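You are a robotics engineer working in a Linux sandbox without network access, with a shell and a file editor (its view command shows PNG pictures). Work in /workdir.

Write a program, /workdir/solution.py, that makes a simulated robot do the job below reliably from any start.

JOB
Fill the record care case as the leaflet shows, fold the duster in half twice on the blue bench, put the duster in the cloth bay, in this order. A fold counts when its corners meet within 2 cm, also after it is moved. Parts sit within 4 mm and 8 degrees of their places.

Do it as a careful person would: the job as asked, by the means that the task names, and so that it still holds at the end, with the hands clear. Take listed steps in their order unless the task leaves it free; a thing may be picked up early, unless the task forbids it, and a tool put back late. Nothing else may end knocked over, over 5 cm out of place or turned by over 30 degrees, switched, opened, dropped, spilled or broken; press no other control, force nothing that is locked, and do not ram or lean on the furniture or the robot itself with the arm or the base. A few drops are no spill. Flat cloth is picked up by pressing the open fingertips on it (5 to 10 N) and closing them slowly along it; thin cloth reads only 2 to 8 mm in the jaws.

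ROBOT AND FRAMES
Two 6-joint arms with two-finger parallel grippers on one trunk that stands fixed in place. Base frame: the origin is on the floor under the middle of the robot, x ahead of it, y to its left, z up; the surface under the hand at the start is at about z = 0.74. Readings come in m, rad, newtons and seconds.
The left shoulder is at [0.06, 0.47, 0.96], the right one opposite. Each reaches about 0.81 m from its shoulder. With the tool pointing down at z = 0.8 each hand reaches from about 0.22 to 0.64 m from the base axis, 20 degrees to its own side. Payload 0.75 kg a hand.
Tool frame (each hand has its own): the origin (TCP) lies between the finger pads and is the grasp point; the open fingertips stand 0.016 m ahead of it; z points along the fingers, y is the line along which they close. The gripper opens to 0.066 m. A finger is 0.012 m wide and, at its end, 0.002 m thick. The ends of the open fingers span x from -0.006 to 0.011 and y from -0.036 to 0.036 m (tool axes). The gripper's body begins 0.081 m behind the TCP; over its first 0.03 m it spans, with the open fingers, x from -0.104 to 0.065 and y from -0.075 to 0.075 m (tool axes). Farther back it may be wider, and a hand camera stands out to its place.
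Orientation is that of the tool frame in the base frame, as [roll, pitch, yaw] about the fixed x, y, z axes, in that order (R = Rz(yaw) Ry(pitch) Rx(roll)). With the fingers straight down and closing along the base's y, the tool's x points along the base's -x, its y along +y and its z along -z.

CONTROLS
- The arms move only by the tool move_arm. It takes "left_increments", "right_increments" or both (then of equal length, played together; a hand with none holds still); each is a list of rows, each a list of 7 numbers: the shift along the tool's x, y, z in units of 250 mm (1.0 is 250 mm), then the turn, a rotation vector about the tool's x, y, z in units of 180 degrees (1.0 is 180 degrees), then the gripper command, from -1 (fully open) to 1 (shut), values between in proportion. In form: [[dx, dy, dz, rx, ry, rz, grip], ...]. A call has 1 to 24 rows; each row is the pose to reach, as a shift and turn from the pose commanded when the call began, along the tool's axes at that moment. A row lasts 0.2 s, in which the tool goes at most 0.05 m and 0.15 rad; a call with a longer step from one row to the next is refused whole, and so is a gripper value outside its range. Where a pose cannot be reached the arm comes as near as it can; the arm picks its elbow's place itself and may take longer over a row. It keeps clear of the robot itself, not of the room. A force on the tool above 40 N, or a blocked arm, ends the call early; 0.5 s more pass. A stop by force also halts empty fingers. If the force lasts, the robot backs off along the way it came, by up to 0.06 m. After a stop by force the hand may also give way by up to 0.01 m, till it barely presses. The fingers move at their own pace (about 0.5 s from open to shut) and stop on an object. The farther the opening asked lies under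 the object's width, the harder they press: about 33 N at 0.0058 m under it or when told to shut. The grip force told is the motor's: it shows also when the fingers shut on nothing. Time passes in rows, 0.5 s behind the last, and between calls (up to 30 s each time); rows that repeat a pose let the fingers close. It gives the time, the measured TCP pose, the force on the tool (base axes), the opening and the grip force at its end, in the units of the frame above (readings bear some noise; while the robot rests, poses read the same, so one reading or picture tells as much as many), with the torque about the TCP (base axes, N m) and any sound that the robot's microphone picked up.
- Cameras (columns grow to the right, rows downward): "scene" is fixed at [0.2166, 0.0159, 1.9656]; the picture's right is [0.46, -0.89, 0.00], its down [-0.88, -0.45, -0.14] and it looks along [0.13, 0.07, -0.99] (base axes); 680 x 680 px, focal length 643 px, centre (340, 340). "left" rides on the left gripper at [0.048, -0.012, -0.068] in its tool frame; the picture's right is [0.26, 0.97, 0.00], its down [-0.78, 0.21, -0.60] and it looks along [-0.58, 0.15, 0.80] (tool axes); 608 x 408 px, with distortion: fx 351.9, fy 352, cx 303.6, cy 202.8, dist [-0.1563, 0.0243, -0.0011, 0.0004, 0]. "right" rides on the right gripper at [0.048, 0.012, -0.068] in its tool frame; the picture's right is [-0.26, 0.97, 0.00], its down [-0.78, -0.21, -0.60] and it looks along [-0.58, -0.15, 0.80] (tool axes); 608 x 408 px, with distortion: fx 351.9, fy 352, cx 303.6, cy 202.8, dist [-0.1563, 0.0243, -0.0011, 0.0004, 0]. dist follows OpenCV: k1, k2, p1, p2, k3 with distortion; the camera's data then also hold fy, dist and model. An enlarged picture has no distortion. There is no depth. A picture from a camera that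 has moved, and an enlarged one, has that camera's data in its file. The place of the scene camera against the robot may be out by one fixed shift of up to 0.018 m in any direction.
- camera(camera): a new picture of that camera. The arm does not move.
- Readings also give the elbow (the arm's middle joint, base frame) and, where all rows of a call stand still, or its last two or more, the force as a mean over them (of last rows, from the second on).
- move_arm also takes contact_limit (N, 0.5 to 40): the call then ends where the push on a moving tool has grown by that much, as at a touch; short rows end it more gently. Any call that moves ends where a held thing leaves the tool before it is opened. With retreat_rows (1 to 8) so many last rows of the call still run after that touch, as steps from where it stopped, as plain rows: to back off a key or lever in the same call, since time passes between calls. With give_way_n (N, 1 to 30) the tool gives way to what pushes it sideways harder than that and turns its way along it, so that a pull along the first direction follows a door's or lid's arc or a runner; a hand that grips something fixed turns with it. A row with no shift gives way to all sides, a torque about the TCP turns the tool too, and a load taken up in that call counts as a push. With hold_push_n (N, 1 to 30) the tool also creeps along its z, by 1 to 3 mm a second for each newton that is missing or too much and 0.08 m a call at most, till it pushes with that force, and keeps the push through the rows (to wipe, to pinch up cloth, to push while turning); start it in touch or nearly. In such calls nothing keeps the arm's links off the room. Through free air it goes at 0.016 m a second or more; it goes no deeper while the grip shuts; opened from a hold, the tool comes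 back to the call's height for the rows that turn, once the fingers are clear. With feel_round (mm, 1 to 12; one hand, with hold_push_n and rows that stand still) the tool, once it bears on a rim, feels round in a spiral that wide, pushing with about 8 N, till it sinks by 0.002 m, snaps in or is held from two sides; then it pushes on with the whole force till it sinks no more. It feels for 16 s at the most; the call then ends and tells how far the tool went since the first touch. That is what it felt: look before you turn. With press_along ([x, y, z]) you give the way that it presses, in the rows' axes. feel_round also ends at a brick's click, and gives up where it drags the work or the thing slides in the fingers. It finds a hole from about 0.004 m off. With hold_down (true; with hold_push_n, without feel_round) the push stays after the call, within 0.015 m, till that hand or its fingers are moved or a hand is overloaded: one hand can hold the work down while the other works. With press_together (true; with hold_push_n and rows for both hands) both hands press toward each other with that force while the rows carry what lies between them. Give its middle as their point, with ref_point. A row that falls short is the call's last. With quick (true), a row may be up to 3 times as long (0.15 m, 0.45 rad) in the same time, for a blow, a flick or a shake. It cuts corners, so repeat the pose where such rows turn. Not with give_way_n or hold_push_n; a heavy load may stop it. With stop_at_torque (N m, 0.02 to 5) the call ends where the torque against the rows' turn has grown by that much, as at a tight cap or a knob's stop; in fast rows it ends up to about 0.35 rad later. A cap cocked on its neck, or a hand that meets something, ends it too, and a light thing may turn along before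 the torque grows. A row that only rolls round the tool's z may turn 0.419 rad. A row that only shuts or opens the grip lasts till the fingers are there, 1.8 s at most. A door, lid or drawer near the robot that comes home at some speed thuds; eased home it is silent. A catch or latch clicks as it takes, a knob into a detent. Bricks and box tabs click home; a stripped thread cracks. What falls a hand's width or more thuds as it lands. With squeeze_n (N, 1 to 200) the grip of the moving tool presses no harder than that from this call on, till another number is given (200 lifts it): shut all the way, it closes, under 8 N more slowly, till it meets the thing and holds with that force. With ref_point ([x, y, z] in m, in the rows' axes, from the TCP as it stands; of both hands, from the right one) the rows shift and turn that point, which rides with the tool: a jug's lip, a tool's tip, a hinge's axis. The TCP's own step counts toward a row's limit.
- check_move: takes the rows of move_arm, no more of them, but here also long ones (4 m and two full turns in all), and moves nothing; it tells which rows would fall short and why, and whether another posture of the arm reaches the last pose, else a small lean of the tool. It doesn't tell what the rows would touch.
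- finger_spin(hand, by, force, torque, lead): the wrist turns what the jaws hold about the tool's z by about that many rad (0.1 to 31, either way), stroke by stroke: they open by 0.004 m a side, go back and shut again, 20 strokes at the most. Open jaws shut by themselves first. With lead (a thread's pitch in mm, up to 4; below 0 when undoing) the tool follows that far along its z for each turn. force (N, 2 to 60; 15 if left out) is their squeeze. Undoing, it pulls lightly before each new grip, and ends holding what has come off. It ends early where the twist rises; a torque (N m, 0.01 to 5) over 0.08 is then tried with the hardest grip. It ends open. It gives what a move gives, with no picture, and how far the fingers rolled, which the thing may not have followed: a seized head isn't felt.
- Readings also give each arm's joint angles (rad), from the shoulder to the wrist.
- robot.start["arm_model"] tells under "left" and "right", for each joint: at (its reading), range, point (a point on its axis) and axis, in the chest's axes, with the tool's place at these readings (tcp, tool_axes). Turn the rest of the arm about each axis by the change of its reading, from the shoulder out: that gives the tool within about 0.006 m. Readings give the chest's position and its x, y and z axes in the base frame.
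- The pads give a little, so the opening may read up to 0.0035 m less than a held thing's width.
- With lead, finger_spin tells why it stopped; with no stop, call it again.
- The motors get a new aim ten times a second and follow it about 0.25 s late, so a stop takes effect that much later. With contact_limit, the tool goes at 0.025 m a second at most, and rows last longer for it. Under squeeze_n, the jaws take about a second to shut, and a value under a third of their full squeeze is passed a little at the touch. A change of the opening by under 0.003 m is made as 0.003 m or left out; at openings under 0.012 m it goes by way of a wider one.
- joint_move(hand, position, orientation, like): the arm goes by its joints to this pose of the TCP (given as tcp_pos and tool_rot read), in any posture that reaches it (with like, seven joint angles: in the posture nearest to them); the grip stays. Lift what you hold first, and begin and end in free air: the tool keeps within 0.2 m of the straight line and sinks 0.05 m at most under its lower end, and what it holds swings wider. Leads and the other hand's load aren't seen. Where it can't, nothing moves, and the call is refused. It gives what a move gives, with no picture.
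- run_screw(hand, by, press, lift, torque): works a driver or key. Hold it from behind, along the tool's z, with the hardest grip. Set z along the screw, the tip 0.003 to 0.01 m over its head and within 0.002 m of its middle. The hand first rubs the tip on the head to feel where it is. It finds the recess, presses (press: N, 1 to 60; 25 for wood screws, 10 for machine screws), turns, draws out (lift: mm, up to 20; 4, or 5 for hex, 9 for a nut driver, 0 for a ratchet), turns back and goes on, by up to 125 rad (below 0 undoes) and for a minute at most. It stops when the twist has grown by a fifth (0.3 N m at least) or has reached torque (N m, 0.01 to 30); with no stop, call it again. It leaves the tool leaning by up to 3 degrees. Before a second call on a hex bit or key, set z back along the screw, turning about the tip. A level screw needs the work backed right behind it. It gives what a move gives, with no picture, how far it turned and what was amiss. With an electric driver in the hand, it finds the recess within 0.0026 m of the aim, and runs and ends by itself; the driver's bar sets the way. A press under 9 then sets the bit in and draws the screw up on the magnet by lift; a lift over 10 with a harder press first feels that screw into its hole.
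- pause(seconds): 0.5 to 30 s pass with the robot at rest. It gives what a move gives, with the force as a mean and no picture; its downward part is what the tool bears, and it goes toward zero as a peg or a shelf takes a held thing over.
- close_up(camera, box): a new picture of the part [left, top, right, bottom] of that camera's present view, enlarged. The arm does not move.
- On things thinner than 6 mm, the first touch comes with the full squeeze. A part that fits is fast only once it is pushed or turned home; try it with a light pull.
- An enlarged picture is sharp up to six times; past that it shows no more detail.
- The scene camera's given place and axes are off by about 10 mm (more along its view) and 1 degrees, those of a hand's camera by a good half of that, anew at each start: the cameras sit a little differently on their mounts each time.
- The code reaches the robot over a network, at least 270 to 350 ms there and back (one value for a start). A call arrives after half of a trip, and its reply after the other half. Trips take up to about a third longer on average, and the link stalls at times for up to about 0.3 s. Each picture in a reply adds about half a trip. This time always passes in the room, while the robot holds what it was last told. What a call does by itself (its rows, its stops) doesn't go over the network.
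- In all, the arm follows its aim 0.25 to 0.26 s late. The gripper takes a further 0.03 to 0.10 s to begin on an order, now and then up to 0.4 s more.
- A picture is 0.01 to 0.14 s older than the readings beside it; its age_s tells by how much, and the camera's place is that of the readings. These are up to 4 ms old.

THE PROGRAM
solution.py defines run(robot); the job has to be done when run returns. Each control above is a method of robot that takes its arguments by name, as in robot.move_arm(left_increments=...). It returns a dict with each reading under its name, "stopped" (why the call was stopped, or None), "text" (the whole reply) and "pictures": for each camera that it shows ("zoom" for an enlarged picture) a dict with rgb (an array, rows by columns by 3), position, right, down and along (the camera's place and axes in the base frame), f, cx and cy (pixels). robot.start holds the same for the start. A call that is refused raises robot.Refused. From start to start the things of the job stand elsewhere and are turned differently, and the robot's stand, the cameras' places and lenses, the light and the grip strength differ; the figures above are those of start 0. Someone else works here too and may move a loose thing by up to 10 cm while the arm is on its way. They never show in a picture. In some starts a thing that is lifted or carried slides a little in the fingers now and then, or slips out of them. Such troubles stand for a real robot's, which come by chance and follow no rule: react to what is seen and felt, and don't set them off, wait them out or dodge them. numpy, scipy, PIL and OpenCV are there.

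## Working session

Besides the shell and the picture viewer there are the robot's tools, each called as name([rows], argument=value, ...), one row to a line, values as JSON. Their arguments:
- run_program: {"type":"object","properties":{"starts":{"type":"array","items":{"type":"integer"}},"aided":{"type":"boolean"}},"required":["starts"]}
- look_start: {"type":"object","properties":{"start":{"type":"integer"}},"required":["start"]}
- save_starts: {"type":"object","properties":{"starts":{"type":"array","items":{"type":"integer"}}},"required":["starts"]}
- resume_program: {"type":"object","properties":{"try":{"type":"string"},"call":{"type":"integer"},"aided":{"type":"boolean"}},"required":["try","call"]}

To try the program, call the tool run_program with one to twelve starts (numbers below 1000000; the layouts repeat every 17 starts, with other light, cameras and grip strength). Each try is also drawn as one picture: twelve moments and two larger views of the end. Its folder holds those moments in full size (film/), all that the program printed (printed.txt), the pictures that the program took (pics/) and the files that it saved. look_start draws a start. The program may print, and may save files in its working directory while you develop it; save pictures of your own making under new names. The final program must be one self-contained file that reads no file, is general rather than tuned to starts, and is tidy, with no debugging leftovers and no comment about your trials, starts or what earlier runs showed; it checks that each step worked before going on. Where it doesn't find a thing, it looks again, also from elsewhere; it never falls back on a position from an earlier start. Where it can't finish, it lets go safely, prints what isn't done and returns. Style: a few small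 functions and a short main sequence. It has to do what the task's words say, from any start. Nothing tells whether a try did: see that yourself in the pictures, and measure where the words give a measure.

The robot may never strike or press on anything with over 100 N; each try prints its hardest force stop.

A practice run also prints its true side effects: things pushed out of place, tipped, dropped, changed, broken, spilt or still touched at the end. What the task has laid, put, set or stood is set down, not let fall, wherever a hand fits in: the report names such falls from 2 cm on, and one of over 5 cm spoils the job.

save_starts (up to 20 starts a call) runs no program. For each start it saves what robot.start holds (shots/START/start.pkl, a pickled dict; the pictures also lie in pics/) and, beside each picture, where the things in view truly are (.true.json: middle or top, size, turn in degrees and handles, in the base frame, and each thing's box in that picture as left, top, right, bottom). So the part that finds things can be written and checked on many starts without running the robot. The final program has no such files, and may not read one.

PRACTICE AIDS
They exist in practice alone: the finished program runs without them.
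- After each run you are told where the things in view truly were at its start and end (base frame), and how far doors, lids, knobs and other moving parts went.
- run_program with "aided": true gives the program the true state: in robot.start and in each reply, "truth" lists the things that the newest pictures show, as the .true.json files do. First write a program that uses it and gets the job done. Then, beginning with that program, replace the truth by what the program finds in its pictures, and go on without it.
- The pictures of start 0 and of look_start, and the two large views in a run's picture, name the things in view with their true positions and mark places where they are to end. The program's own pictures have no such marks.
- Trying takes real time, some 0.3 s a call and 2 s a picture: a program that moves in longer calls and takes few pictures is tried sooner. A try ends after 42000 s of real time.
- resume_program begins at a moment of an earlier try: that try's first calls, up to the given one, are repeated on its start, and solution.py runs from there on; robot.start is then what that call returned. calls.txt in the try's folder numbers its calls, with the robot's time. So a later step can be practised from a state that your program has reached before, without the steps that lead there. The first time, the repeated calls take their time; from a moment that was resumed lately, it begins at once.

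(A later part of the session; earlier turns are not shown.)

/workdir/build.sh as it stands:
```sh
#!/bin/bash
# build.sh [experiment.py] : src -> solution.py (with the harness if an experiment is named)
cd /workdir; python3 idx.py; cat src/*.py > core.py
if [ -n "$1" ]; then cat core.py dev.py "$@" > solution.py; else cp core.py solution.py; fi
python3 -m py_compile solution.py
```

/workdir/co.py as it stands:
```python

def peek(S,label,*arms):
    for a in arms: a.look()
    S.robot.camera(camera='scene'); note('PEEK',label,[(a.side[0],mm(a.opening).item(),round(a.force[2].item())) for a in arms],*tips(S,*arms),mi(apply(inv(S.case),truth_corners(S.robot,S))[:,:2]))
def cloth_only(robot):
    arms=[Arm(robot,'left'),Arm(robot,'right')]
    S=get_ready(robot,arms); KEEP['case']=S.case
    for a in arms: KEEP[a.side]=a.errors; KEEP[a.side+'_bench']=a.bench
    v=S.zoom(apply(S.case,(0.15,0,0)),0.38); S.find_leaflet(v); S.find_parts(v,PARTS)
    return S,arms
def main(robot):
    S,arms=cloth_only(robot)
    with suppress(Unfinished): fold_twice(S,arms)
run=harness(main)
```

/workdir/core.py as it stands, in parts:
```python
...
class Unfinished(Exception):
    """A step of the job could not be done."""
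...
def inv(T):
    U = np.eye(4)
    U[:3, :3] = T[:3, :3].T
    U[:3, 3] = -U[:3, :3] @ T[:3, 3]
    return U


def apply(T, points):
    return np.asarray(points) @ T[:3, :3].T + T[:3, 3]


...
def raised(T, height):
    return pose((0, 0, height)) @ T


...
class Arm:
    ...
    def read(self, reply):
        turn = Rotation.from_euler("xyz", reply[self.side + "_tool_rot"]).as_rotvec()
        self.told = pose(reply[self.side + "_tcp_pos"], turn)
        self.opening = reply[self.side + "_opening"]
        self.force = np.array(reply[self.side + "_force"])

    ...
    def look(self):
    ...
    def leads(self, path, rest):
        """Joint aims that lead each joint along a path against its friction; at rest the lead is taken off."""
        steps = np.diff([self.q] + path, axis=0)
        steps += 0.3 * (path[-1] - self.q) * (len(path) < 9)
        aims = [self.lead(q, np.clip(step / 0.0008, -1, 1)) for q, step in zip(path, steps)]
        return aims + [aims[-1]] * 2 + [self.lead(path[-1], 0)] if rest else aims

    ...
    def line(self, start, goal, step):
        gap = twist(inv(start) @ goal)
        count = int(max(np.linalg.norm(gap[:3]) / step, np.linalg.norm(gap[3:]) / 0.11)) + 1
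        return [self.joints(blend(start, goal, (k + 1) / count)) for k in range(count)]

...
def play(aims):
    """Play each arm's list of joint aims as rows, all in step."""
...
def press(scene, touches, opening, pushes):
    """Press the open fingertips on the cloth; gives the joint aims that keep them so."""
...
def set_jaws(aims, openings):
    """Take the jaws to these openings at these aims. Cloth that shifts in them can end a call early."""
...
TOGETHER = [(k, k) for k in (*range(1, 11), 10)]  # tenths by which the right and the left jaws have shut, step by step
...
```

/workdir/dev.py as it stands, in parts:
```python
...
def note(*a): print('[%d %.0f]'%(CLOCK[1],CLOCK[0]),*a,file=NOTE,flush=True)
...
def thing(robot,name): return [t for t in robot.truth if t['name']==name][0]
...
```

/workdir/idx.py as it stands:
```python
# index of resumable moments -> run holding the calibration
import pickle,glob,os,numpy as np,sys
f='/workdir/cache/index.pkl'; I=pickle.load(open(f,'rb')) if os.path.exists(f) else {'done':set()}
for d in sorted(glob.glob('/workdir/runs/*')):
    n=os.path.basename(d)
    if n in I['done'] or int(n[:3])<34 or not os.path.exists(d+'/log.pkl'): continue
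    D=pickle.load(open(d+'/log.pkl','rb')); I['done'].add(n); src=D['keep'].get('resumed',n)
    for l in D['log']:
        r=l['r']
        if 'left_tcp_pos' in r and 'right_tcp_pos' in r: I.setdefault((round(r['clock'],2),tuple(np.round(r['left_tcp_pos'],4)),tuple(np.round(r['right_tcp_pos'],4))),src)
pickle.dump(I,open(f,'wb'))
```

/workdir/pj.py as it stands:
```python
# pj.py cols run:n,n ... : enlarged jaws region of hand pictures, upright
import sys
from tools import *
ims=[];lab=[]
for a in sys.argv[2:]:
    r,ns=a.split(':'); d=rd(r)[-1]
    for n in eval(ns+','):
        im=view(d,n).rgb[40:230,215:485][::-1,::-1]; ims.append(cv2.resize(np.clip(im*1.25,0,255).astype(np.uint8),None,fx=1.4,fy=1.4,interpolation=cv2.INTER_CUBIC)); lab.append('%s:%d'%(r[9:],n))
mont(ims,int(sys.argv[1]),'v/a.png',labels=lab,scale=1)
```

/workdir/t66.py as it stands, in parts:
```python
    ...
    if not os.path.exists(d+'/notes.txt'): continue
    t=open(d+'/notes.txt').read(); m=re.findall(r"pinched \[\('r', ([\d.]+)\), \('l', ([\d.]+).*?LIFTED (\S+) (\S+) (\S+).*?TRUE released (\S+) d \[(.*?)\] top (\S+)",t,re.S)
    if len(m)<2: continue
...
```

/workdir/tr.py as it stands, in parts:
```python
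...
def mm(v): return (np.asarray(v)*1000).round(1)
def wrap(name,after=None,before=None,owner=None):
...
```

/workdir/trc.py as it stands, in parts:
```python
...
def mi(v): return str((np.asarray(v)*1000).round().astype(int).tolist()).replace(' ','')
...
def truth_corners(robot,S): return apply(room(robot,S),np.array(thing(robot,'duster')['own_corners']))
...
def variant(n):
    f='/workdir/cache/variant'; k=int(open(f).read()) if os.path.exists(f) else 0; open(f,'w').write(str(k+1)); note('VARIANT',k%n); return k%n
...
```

View /workdir/v/a.png

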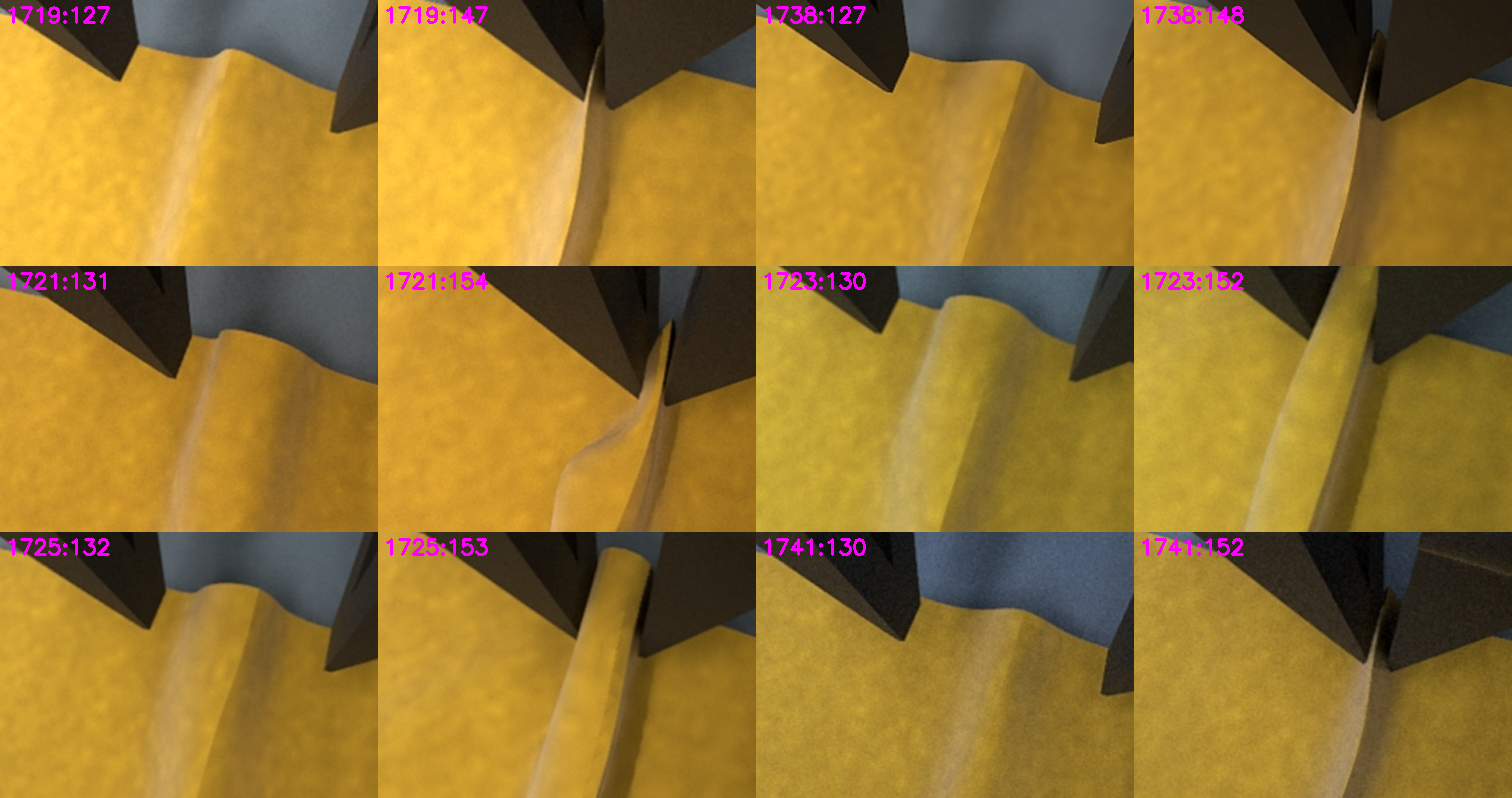

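```bash
cd /workdir && for d in runs/158_* runs/159_*; do echo "== $d $(grep -o 'VARIANT.*' $d/notes.txt) $(grep TRUE $d/notes.txt | tail -1 | grep -o ' d .*\]')"; grep -E "\] see" $d/notes.txt | tail -1 | grep -o 'off.*'; grep -E "pressed" $d/notes.txt | tail -2 | sed -E "s/^\[[0-9]+ [0-9]+\] //; s/[(),']/ /g; s/  +/ /g" | cut -c1-130; done; cat src/30_arm.py | sed -n 1,200p
```

```text
== runs/158_start1701 VARIANT 0  d [4 7 6 6 5 6]
off [[-2,0],[-1,-3],[-1,-1],[-1,-1]]
pressed [ r [2 -1 3] roll np.float64 -0.001 lean 0.6 25.0 l [1 0 0] roll np.float64 -0.001 lean -0.25 17.0 ]
pressed [ r [2 1 3] roll np.float64 -0.001 lean 0.61 28.0 l [0 0 0] roll np.float64 0.001 lean -0.25 22.0 ]
== runs/158_start1702 VARIANT 1  d [3 3 2 2 2 3]
off [[-2,0],[1,-2],[-1,-5],[-4,-1]]
pressed [ r [0 0 2] roll np.float64 -0.002 lean 0.52 25.0 l [0 0 1] roll np.float64 -0.0 lean -0.25 20.0 ]
pressed [ r [1 1 2] roll np.float64 0.0 lean 0.53 28.0 l [1 -1 1] roll np.float64 -0.004 lean -0.26 22.0 ]
== runs/158_start1704 VARIANT 0  d [  5 201  92 205  97 170]
off [[-3,1],[0,-3],[0,-2],[-2,-1]]
pressed [ r [-1 1 3] roll np.float64 0.003 lean 0.56 26.0 l [1 0 1] roll np.float64 -0.003 lean -0.25 20.0 ]
pressed [ r [1 3 3] roll np.float64 0.001 lean 0.57 27.0 l [0 0 0] roll np.float64 0.0 lean -0.25 23.0 ]
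== runs/158_start1706 VARIANT 0  d [  6 103 109  97 104  11]
off [[-2,0],[-1,-3],[0,-1],[-1,-2]]
pressed [ r [2 1 2] roll np.float64 0.001 lean 0.59 24.0 l [2 -1 2] roll np.float64 -0.005 lean -0.25 18.0 ]
pressed [ r [1 3 2] roll np.float64 0.0 lean 0.59 30.0 l [2 0 1] roll np.float64 -0.005 lean -0.25 23.0 ]
== runs/158_start1707 VARIANT 1  d [5 3 1 3 5 2]
off [[-1,0],[2,-2],[1,-2],[-2,-1]]
pressed [ r [1 1 2] roll np.float64 0.003 lean 0.54 23.0 l [2 -1 2] roll np.float64 -0.004 lean -0.25 20.0 ]
pressed [ r [0 1 2] roll np.float64 0.003 lean 0.55 28.0 l [1 0 1] roll np.float64 -0.002 lean -0.25 26.0 ]
== runs/158_start1708 VARIANT 1  d [ 5  7  7  2 10 11]
off [[-2,0],[0,-2],[0,-3],[-1,-3]]
pressed [ r [1 0 3] roll np.float64 0.001 lean 0.59 24.0 l [1 0 2] roll np.float64 -0.004 lean -0.26 21.0 ]
pressed [ r [1 0 2] roll np.float64 0.002 lean 0.6 28.0 l [1 -1 2] roll np.float64 -0.005 lean -0.25 24.0 ]
== runs/159_start1718 VARIANT 0  d [5 6 4 2 4 5]
off [[-1,0],[-1,-2],[0,0],[0,-3]]
pressed [ r [1 1 2] roll np.float64 0.003 lean 0.59 25.0 l [1 0 2] roll np.float64 -0.004 lean -0.26 21.0 ]
pressed [ r [3 1 2] roll np.float64 0.002 lean 0.6 27.0 l [1 -1 2] roll np.float64 -0.005 lean -0.25 24.0 ]
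== runs/159_start1719 VARIANT 1  d [5 6 2 2 3 5]
off [[-2,0],[-1,-2],[0,-2],[-1,-3]]
pressed [ r [2 1 2] roll np.float64 0.001 lean 0.55 24.0 l [2 0 1] roll np.float64 -0.002 lean -0.25 18.0 ]
pressed [ r [2 1 2] roll np.float64 0.001 lean 0.56 23.0 l [1 0 1] roll np.float64 -0.004 lean -0.25 20.0 ]
== runs/159_start1721 VARIANT 0  d [18 22 21  4 38 42]
off [[-2,1],[0,-3],[0,-1],[-1,-2]]
pressed [ r [0 1 2] roll np.float64 0.004 lean 0.57 27.0 l [1 0 1] roll np.float64 -0.005 lean -0.25 17.0 ]
pressed [ r [1 1 2] roll np.float64 -0.001 lean 0.57 26.0 l [1 -1 1] roll np.float64 -0.003 lean -0.25 17.0 ]
== runs/159_start1723 VARIANT 0  d [ 16  90 102 106 117  16]
off [[-2,0],[1,-3],[0,-5],[-2,-3]]
pressed [ r [1 1 2] roll np.float64 0.005 lean 0.58 25.0 l [0 0 1] roll np.float64 0.0 lean -0.25 20.0 ]
pressed [ r [1 2 2] roll np.float64 0.002 lean 0.58 26.0 l [0 0 1] roll np.float64 -0.005 lean -0.25 25.0 ]
== runs/159_start1724 VARIANT 1  d [ 8  7 13 12 20  9]
off [[-1,0],[3,-2],[1,-4],[-3,-2]]
pressed [ r [2 1 2] roll np.float64 -0.002 lean 0.55 22.0 l [1 0 1] roll np.float64 -0.002 lean -0.25 20.0 ]
pressed [ r [1 0 2] roll np.float64 -0.0 lean 0.54 27.0 l [2 -1 1] roll np.float64 -0.003 lean -0.26 22.0 ]
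== runs/159_start1725 VARIANT 0  d [ 8 77 83 81 87 10]
off [[-2,1],[1,-2],[0,-2],[-1,-2]]
pressed [ r [0 0 2] roll np.float64 0.001 lean 0.59 24.0 l [1 0 1] roll np.float64 -0.0 lean -0.25 20.0 ]
pressed [ r [2 -1 2] roll np.float64 0.004 lean 0.59 27.0 l [0 0 1] roll np.float64 -0.001 lean -0.25 22.0 ]
== runs/159_start1735 VARIANT 0  d [25 30  7  5 30 35]
off [[-3,1],[0,-2],[-1,-3],[-4,0]]
pressed [ r [1 0 4] roll np.float64 -0.003 lean 0.64 26.0 l [2 0 2] roll np.float64 -0.001 lean -0.26 19.0 ]
pressed [ r [1 0 4] roll np.float64 -0.004 lean 0.64 27.0 l [2 -1 2] roll np.float64 -0.005 lean -0.25 16.0 ]
== runs/159_start1736 VARIANT 0  d [14  6  6 15 19  7]
off [[-2,0],[1,-2],[0,-1],[-2,-1]]
pressed [ r [3 0 3] roll np.float64 0.002 lean 0.63 24.0 l [2 0 1] roll np.float64 -0.004 lean -0.26 19.0 ]
pressed [ r [2 0 2] roll np.float64 0.005 lean 0.62 29.0 l [0 -1 1] roll np.float64 0.001 lean -0.26 24.0 ]
== runs/159_start1738 VARIANT 1  d [7 4 4 4 4 2]
off [[-2,0],[1,-3],[-1,-4],[-4,-1]]
pressed [ r [0 1 2] roll np.float64 0.005 lean 0.59 26.0 l [2 0 1] roll np.float64 -0.002 lean -0.26 19.0 ]
pressed [ r [0 1 3] roll np.float64 0.005 lean 0.59 26.0 l [1 0 1] roll np.float64 -0.004 lean -0.26 18.0 ]
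== runs/159_start1740 VARIANT 1  d [4 5 3 4 3 4]
off [[-2,0],[0,-2],[0,-1],[-2,-2]]
pressed [ r [1 1 2] roll np.float64 0.003 lean 0.55 26.0 l [1 0 1] roll np.float64 -0.002 lean -0.25 19.0 ]
pressed [ r [1 2 2] roll np.float64 0.003 lean 0.55 30.0 l [1 -1 1] roll np.float64 0.001 lean -0.26 21.0 ]
== runs/159_start1741 VARIANT 1  d [5 4 4 2 3 2]
off [[-3,0],[4,-3],[1,-7],[-4,-1]]
pressed [ r [1 0 2] roll np.float64 0.001 lean 0.57 25.0 l [0 -1 2] roll np.float64 -0.002 lean -0.26 20.0 ]
pressed [ r [1 0 3] roll np.float64 0.001 lean 0.57 25.0 l [1 0 2] roll np.float64 -0.005 lean -0.25 19.0 ]
== runs/159_start1742 VARIANT 1  d [ 9 11  4  4  5  7]
off [[-2,0],[0,-2],[-1,-5],[-3,-2]]
pressed [ r [1 0 3] roll np.float64 0.002 lean 0.59 24.0 l [0 0 1] roll np.float64 -0.003 lean -0.25 17.0 ]
pressed [ r [1 1 2] roll np.float64 0.001 lean 0.59 30.0 l [2 0 1] roll np.float64 -0.006 lean -0.26 23.0 ]

# ---------------------------------------------------------------- the arms

UPPER, FORE, HAND, CRANK = np.hypot(0.05955, 0.3), 0.3, 0.1997, np.arctan2(0.05955, 0.3)
OPEN = 0.066
SAFE = BENCH + 0.16
GIVE = np.array([0, 3.7, 3, 6, 10, 0]) / 1000  # of the joints, in rad for a newton metre
ERROR_SIGMA = np.repeat([0.015, 0.05, 0.02, 0.02, 0.004, 0.007], 3)


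def forward(q):
    """Tool pose from the shoulder for six joint angles."""
    upper = pose(turn=(0, 0, q[0])) @ pose(turn=(0, q[1] + CRANK, 0)) @ pose((0, 0, UPPER), (0, q[2] - CRANK, 0))
    return upper @ pose((0, 0, FORE), (0, 0, q[3])) @ pose(turn=(0, q[4], 0)) @ pose((0, 0, HAND), (0, 0, q[5]))


def backward(T):
    """Joint angles for a tool pose from the shoulder; the elbow stays a little bent where it is out of reach."""
    wrist = T[:3, 3] - HAND * T[:3, 2]
    bend = np.arccos(np.clip((wrist @ wrist - UPPER ** 2 - FORE ** 2) / (2 * UPPER * FORE), -1, 0.96))
    waist = np.arctan2(wrist[1], wrist[0])
    lean = np.arctan2(np.hypot(*wrist[:2]), wrist[2]) - np.arctan2(FORE * np.sin(bend), UPPER + FORE * np.cos(bend))
    M = (pose(turn=(0, 0, waist)) @ pose(turn=(0, lean + bend, 0))).T @ T
    return np.array([waist, lean - CRANK, bend + CRANK, np.arctan2(M[1, 2], M[0, 2]),
                     np.arccos(np.clip(M[2, 2], -1, 1)), np.arctan2(M[2, 1], -M[2, 0])])


def moments(q, load):
    """Torque on the shoulder from the arm and its load, and on the elbow and the wrist from the load alone."""
    elbow = UPPER * np.sin(q[1] + CRANK)
    wrist, reach = elbow + FORE * np.sin(q[1] + q[2]), np.hypot(*forward(q)[:2, 3])
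    return np.array([0, 8 * elbow + 7.9 * wrist + (3.4 + load) * reach, load * (reach - elbow), 0, load * (reach - wrist), 0])


def friction_lead(q, direction, load):
    """How far the joints' aim has to lie from q to hold them there (direction 0) or to move them on (+-1)."""
    torque = moments(q, load)
    band = (3, 12.5, 7.5, 1.5, 4.5, 2.5) + torque * (0, 1.2, 0.5, 0, 2, 0)
    return band * direction / 1000 - GIVE * torque - (0, 0, 0.005, 0, 0, 0)


def sweep(start, end, pace=1.0):
    """A path on which all joints turn evenly."""
    count = int(np.abs((end - start) / (0.07, 0.1, 0.13, 0.12, 0.12, 0.12)).max() / pace) + 1
    return [start + (end - start) * (k + 1) / count for k in range(count)]


def finger_corners(opening, side):
    """Corners of the wedge that holds one finger, in the tool frame."""
    tip = grid((-0.006, 0.011), (0, 0.003), (0.016,))
    root = grid((-0.031, 0.035), (0, 0.032), (-0.052,))
    return (np.vstack([tip, root]) + (0, opening / 2, 0)) * (1, side, 1)


class Arm:
    """One arm, moved and read in the room frame."""

    def __init__(self, robot, side):
        self.robot, self.side = robot, side
        self.shoulder = pose(np.add(robot.start["arm_model"][side]["point"][1], robot.start["chest position"]))
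        self.errors = np.zeros(18)  # joint offsets, then shift and turn of the arm's foot and of its camera
        self.trim = np.zeros(6)  # what the joints need on top of their lead, as learnt at the present spot
        self.bench = None  # the bench's colour in its camera
        self.grip, self.load = OPEN, 0.0
        self.read(robot.start)
        self.aim = self.parking = self.told
        self.mount = inv(self.told) @ View(robot.start["pictures"][side]).told  # its camera in the tool frame, as told

    def read(self, reply):
        turn = Rotation.from_euler("xyz", reply[self.side + "_tool_rot"]).as_rotvec()
        self.told = pose(reply[self.side + "_tcp_pos"], turn)
        self.opening = reply[self.side + "_opening"]
        self.force = np.array(reply[self.side + "_force"])

    @property
    def q(self):
        return backward(inv(self.shoulder) @ self.told)

    @property
    def T(self):
        return self.place(self.q)

    @property
    def foot(self):
        """The shoulder's place in the room frame."""
        return self.shoulder @ pose(self.errors[6:9], self.errors[9:12])

    def place(self, q):
        return self.foot @ forward(q + self.errors[:6])

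    def joints(self, T):
        return backward(inv(self.foot) @ T) - self.errors[:6]

    def reaches(self, T):
        q = self.joints(T)
        return abs(q[0]) < 1.5 and -0.6 < q[1] < 1.19 and 0.55 < q[2] < 2.65 and abs(q[3]) < 1.7 and 0.3 < q[4] < 2.1 and abs(q[5]) < 2.9

    def eye(self, told):
        """True pose of the hand camera from the pose told with a picture."""
        q = backward(inv(self.shoulder) @ told @ inv(self.mount))
        return self.place(q) @ pose(self.errors[12:15], self.errors[15:]) @ self.mount

    def look(self):
        view = View(self.robot.camera(camera=self.side)["pictures"][self.side])
        self.told = view.told @ inv(self.mount)
        view.T, view.bench = self.eye(view.told), view.bench if self.bench is None else self.bench
        for side in (-1, 1):
            corners = finger_corners(self.opening, side)
            share = np.linspace(0, 1, 8)[:, None, None, None]
            points = (corners[:4, None] * (1 - share) + corners[None, 4:] * share).reshape(-1, 3)
            pixels = view.project(apply(self.T, points)).astype(np.int32)
            cv2.fillConvexPoly(view.hidden, cv2.convexHull(pixels), 1)
        return view

    def jump(self, T):
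        """Go through free air by the robot's own planning, which also sets the aim anew."""
        self.aim = self.shoulder @ forward(self.joints(T))
        angles = Rotation.from_matrix(self.aim[:3, :3]).as_euler("xyz")
        check([self], self.robot.joint_move(hand=self.side, position=self.aim[:3, 3].tolist(), orientation=angles.tolist()))

    def row(self, aim):
        return [*(twist(inv(self.aim) @ aim) / np.repeat([0.25, np.pi], 3)).tolist(), float(1 - 2 * self.grip / OPEN)]

    def lead(self, q, direction):
        return q + friction_lead(q, direction, self.load) + self.trim

    def leads(self, path, rest):
        """Joint aims that lead each joint along a path against its friction; at rest the lead is taken off."""
        steps = np.diff([self.q] + path, axis=0)
        steps += 0.3 * (path[-1] - self.q) * (len(path) < 9)
        aims = [self.lead(q, np.clip(step / 0.0008, -1, 1)) for q, step in zip(path, steps)]
        return aims + [aims[-1]] * 2 + [self.lead(path[-1], 0)] if rest else aims

    def follow(self, path, rest=True):
        play({self: self.leads(path, rest)})

    def line(self, start, goal, step):
        gap = twist(inv(start) @ goal)
        count = int(max(np.linalg.norm(gap[:3]) / step, np.linalg.norm(gap[3:]) / 0.11)) + 1
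        return [self.joints(blend(start, goal, (k + 1) / count)) for k in range(count)]

    def move(self, *goals, step=0.03, rest=True):
        """Go straight from pose to pose."""
        self.follow([q for leg in zip((self.T, *goals), goals) for q in self.line(*leg, step)], rest)

    def lower(self, start, goal, step=0.002):
        """Come from start to goal in one steady move, as small corrections stick and jump; gives what it is off."""
        self.follow(self.line(self.T, start, 0.008) + self.line(start, goal, step))
        return (self.T - goal)[:3, 3]

    def settle(self, start, goal, tolerance, tries=3):
        """Come down like that through free air, learning the joints' friction, till it ends near enough."""
        for _ in range(tries):
            off = self.lower(start, goal, 0.003)
            self.trim = self.trim + np.clip(0.6 * (self.joints(goal) - self.q), -0.006, 0.006)
            if np.linalg.norm(off * (1, 1, 0.6)) < tolerance:
                return

    def swing(self, goal):
        """Go to a pose high above the bench by turning all joints evenly."""
        self.follow(sweep(self.q, self.joints(goal)))

    def swing_aside(self):
        self.swing(self.parking)
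        self.jump(self.parking)

    def stay(self, grips, **options):
        """Keep the aim while the jaws go through these openings."""
        self.grip = grips[-1]
        rows = [[0.0] * 6 + [float(1 - 2 * grip / OPEN)] for grip in grips]
        check([self], self.robot.move_arm(**{self.side + "_increments": rows}, **options))


def check(arms, reply):
    """Take the readings of a call. One that ended early leaves the arms resting where they got to."""
    for arm in arms:
        arm.read(reply)
    if reply["stopped"] or "out of reach" in reply["text"]:
        for arm in arms:
            arm.aim = arm.shoulder @ forward(arm.lead(arm.q, 0))
        raise Retry(reply["stopped"] or "out of reach")


def play(aims):
    """Play each arm's list of joint aims as rows, all in step."""
    rows = {arm: [arm.aim] for arm in aims}
    for angles in zip(*aims.values()):
        legs = {arm: (rows[arm][-1], arm.shoulder @ forward(q)) for arm, q in zip(aims, angles)}
        steps = np.array([twist(inv(start) @ end) for start, end in legs.values()]).reshape(-1, 2, 3)
        count = int((np.linalg.norm(steps, axis=-1) / (0.047, 0.14)).max()) + 1
        for arm, leg in legs.items():
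            rows[arm] += [blend(*leg, (k + 1) / count) for k in range(count)]
    for first in range(1, max(map(len, rows.values()), default=0), 24):
        batch = {arm: poses[first:first + 24] for arm, poses in rows.items()}
        check(batch, arm.robot.move_arm(**{arm.side + "_increments": [arm.row(T) for T in batch[arm]] for arm in batch}))
        for arm in batch:
            arm.aim = batch[arm][-1]


def parking_poses(arm, eye):
```

```bash
cd /workdir && cat > wv.sh <<'EOF'
#!/bin/bash
# wv.sh label RUN... : jaws pictures at PEEK label
l=$1; shift; a=""
for r in "$@"; do for d in runs/${r}*; do n=$(grep "PEEK $l" $d/notes.txt | tail -1 | sed -E 's/^\[([0-9]+).*/\1/'); [ -n "$n" ] && a="$a $(basename $d):$n"; done; done
python3 pj.py 4 $a
EOF
chmod +x wv.sh; ./wv.sh wave 158_start170{1,2,4,6,7,8} 159_start17{18,24,35,36,40,42}
```

```text
(no output)
```

View /workdir/v/a.png

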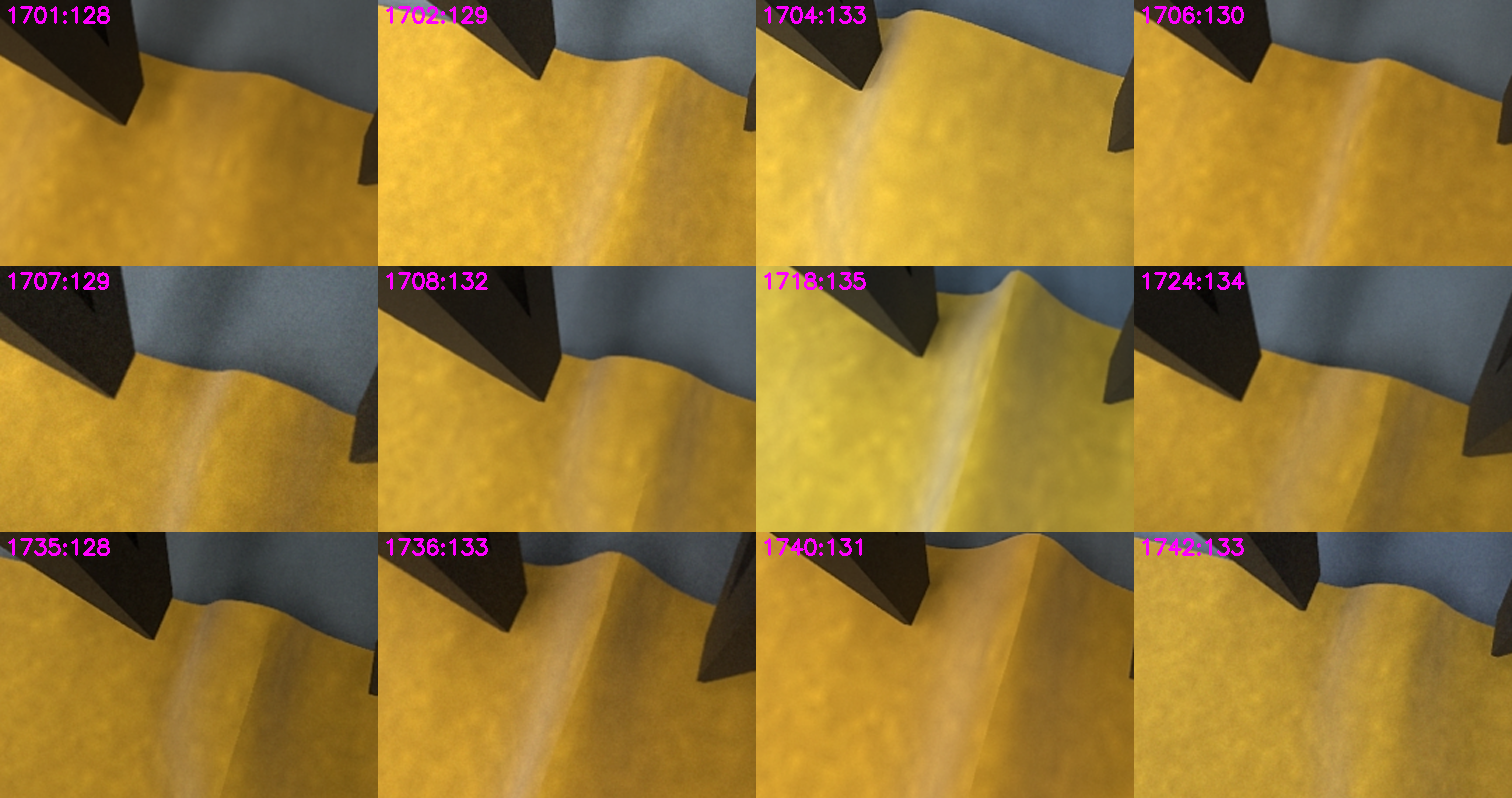

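```bash
cd /workdir && cat > e73.py <<'EOF'

SECOND_FOLD=SECOND_FOLD._replace(pushes=(25,27),closing=TOGETHER,nearer=(0.002,-0.001))
def brief(S,label,*arms):
    S.robot.camera(camera='scene'); c=apply(inv(S.case),truth_corners(S.robot,S))[:,:2]
    for a in arms: a.look()
    note('PEEK',label,[(a.side[0],mm(a.opening).item(),round(a.force[2].item())) for a in arms],'far',mi(c[0]),mi(c[3]-c[0]),'near',mi(c[1]),mi(c[2]-c[1]),thing(S.robot,'duster')['top_z'])
_pinch=pinch; N=[0]
VARIANTS=[(0.058,0.042,0.032,(25,27)),(0.058,0.042,0.032,(20,14))]
def pinch(scene,touches,opening,pushes,closing,creep=0):
    if opening<0.042: return _pinch(scene,touches,opening,pushes,closing,creep)
    right,left=touches; wide,to,again,second=VARIANTS[variant(len(VARIANTS))]; N[0]+=1
    aims=press(scene,touches,wide,pushes)
    for o in np.linspace(wide,to,2+int((wide-to)/0.0045))[1:]: set_jaws(aims,(o,o))
    brief(scene,'held',right,left)
    with suppress(Retry): play({arm:arm.leads(arm.line(arm.T,raised(arm.T,0.03),0.005),True) for arm in touches})
    brief(scene,'wave',right,left); global duster_moved; duster_moved=lambda S:False
    _pinch(scene,touches,again,second,closing)
    brief(scene,'shut',right,left)
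def _f(r,*a):
    if N[0]: raise Unfinished('enough')
wrap('fold',_f)
EOF
cat > tw.py <<'EOF'
# tw.py RUN... : one line for each two-stage trial
import sys,glob,re,numpy as np
for r in sys.argv[1:]:
  rows=[]
  for d in sorted(glob.glob('runs/%s_*'%r)):
    t=open(d+'/notes.txt').read(); v=re.findall(r'VARIANT (\d+)',t)
    if not v: print(d,'no trial'); continue
    T=re.findall(r'TRUE released (\S+) d \[(.*?)\] top (\S+)',t); before=t[:t.index('VARIANT')]; s=np.array(eval(re.findall(r'TRUE released (\S+)',before)[-1])); L=s[0,0]-s[1,0]
    out='V%s %s skew %d'%(v[-1],d.split('start')[1],round((s[3,0]-s[0,0]+s[2,0]-s[1,0])/2))
    for lab,arms,f,fo,n,no,top in re.findall(r'PEEK (\w+) (\[.*?\]) far (\S+) (\S+) near (\S+) (\S+) (\S+)',t):
        f,fo,n,no=map(eval,(f,fo,n,no))
        out+=' | %s %d+%d (%d,%d) h%d'%(lab[0],s[0,0]-f[0],n[0]-s[1,0],fo[0],no[0],round(float(top)*1000-740))
        if lab=='shut': out+=' '+'/'.join(str(a[1]) for a in eval(arms))
    rows.append(out+' => %d top %d%s'%(max(map(int,T[-1][1].split())),round(float(T[-1][2])*1000-740),' RETRY' if 'RETRY' in t else ''))
  print('\n'.join(sorted(rows)))
EOF
python3 tw.py 158 159; echo 0 > cache/variant && ./build.sh tr.py trc.py e73.py co.py
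```

```text
V0 1701 skew 0 | w 3+6 (1,0) h12 | s 16+22 (4,0) h26 2.0 => 7 top 17
V0 1704 skew 0 | w 3+7 (0,0) h14 | s 15+19 (13,-16) h21 1.5 => 205 top 40
V0 1706 skew 1 | w 6+7 (1,0) h13 | s 17+18 (8,-2) h26 1.8 => 109 top 27
V1 1702 skew -2 | w 5+12 (-1,-2) h20 | s 14+19 (0,-2) h23 4.6 => 3 top 13
V1 1707 skew -1 | w 8+7 (0,-1) h19 | s 16+23 (1,-3) h25 3.8 => 5 top 12
V1 1708 skew 0 | w 7+12 (1,-1) h20 | s 16+21 (2,-1) h27 2.3 => 11 top 16
V0 1718 skew 1 | w 9+11 (0,1) h21 | s 17+19 (2,-1) h24 3.2 => 6 top 15
V0 1721 skew 0 | w 8+13 (2,1) h22 | s 18+31 (13,1) h27 2.7 => 42 top 17
V0 1723 skew 0 | w 6+16 (-1,-2) h20 | s 17+28 (2,-4) h24 9.5 => 117 top 30
V0 1725 skew 0 | w 8+12 (1,-1) h22 | s 13+27 (1,-5) h25 10.8 => 87 top 26
V0 1735 skew -1 | w 7+13 (-1,-1) h21 | s 19+19 (1,-2) h23 3.2 => 35 top 22
V0 1736 skew 0 | w 7+12 (-1,-2) h21 | s 15+36 (0,-15) h29 3.3 => 19 top 17
V1 1719 skew 1 | w 10+7 (1,1) h19 | s 17+20 (1,0) h24 3.1 => 6 top 18
V1 1724 skew -2 | w 7+12 (-2,-3) h21 | s 19+30 (0,-5) h26 2.4 => 20 top 20
V1 1738 skew -2 | w 7+10 (-2,-2) h19 | s 18+16 (-1,-2) h24 3.5 => 7 top 11
V1 1740 skew 0 | w 9+9 (0,-1) h20 | s 17+25 (2,-6) h23 3.2 => 5 top 14
V1 1741 skew -2 | w 5+11 (-2,-3) h20 | s 15+19 (0,-3) h24 3.4 => 5 top 12
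V1 1742 skew -1 | w 6+11 (-1,-1) h19 | s 15+21 (-1,-3) h23 3.0 => 11 top 29
```

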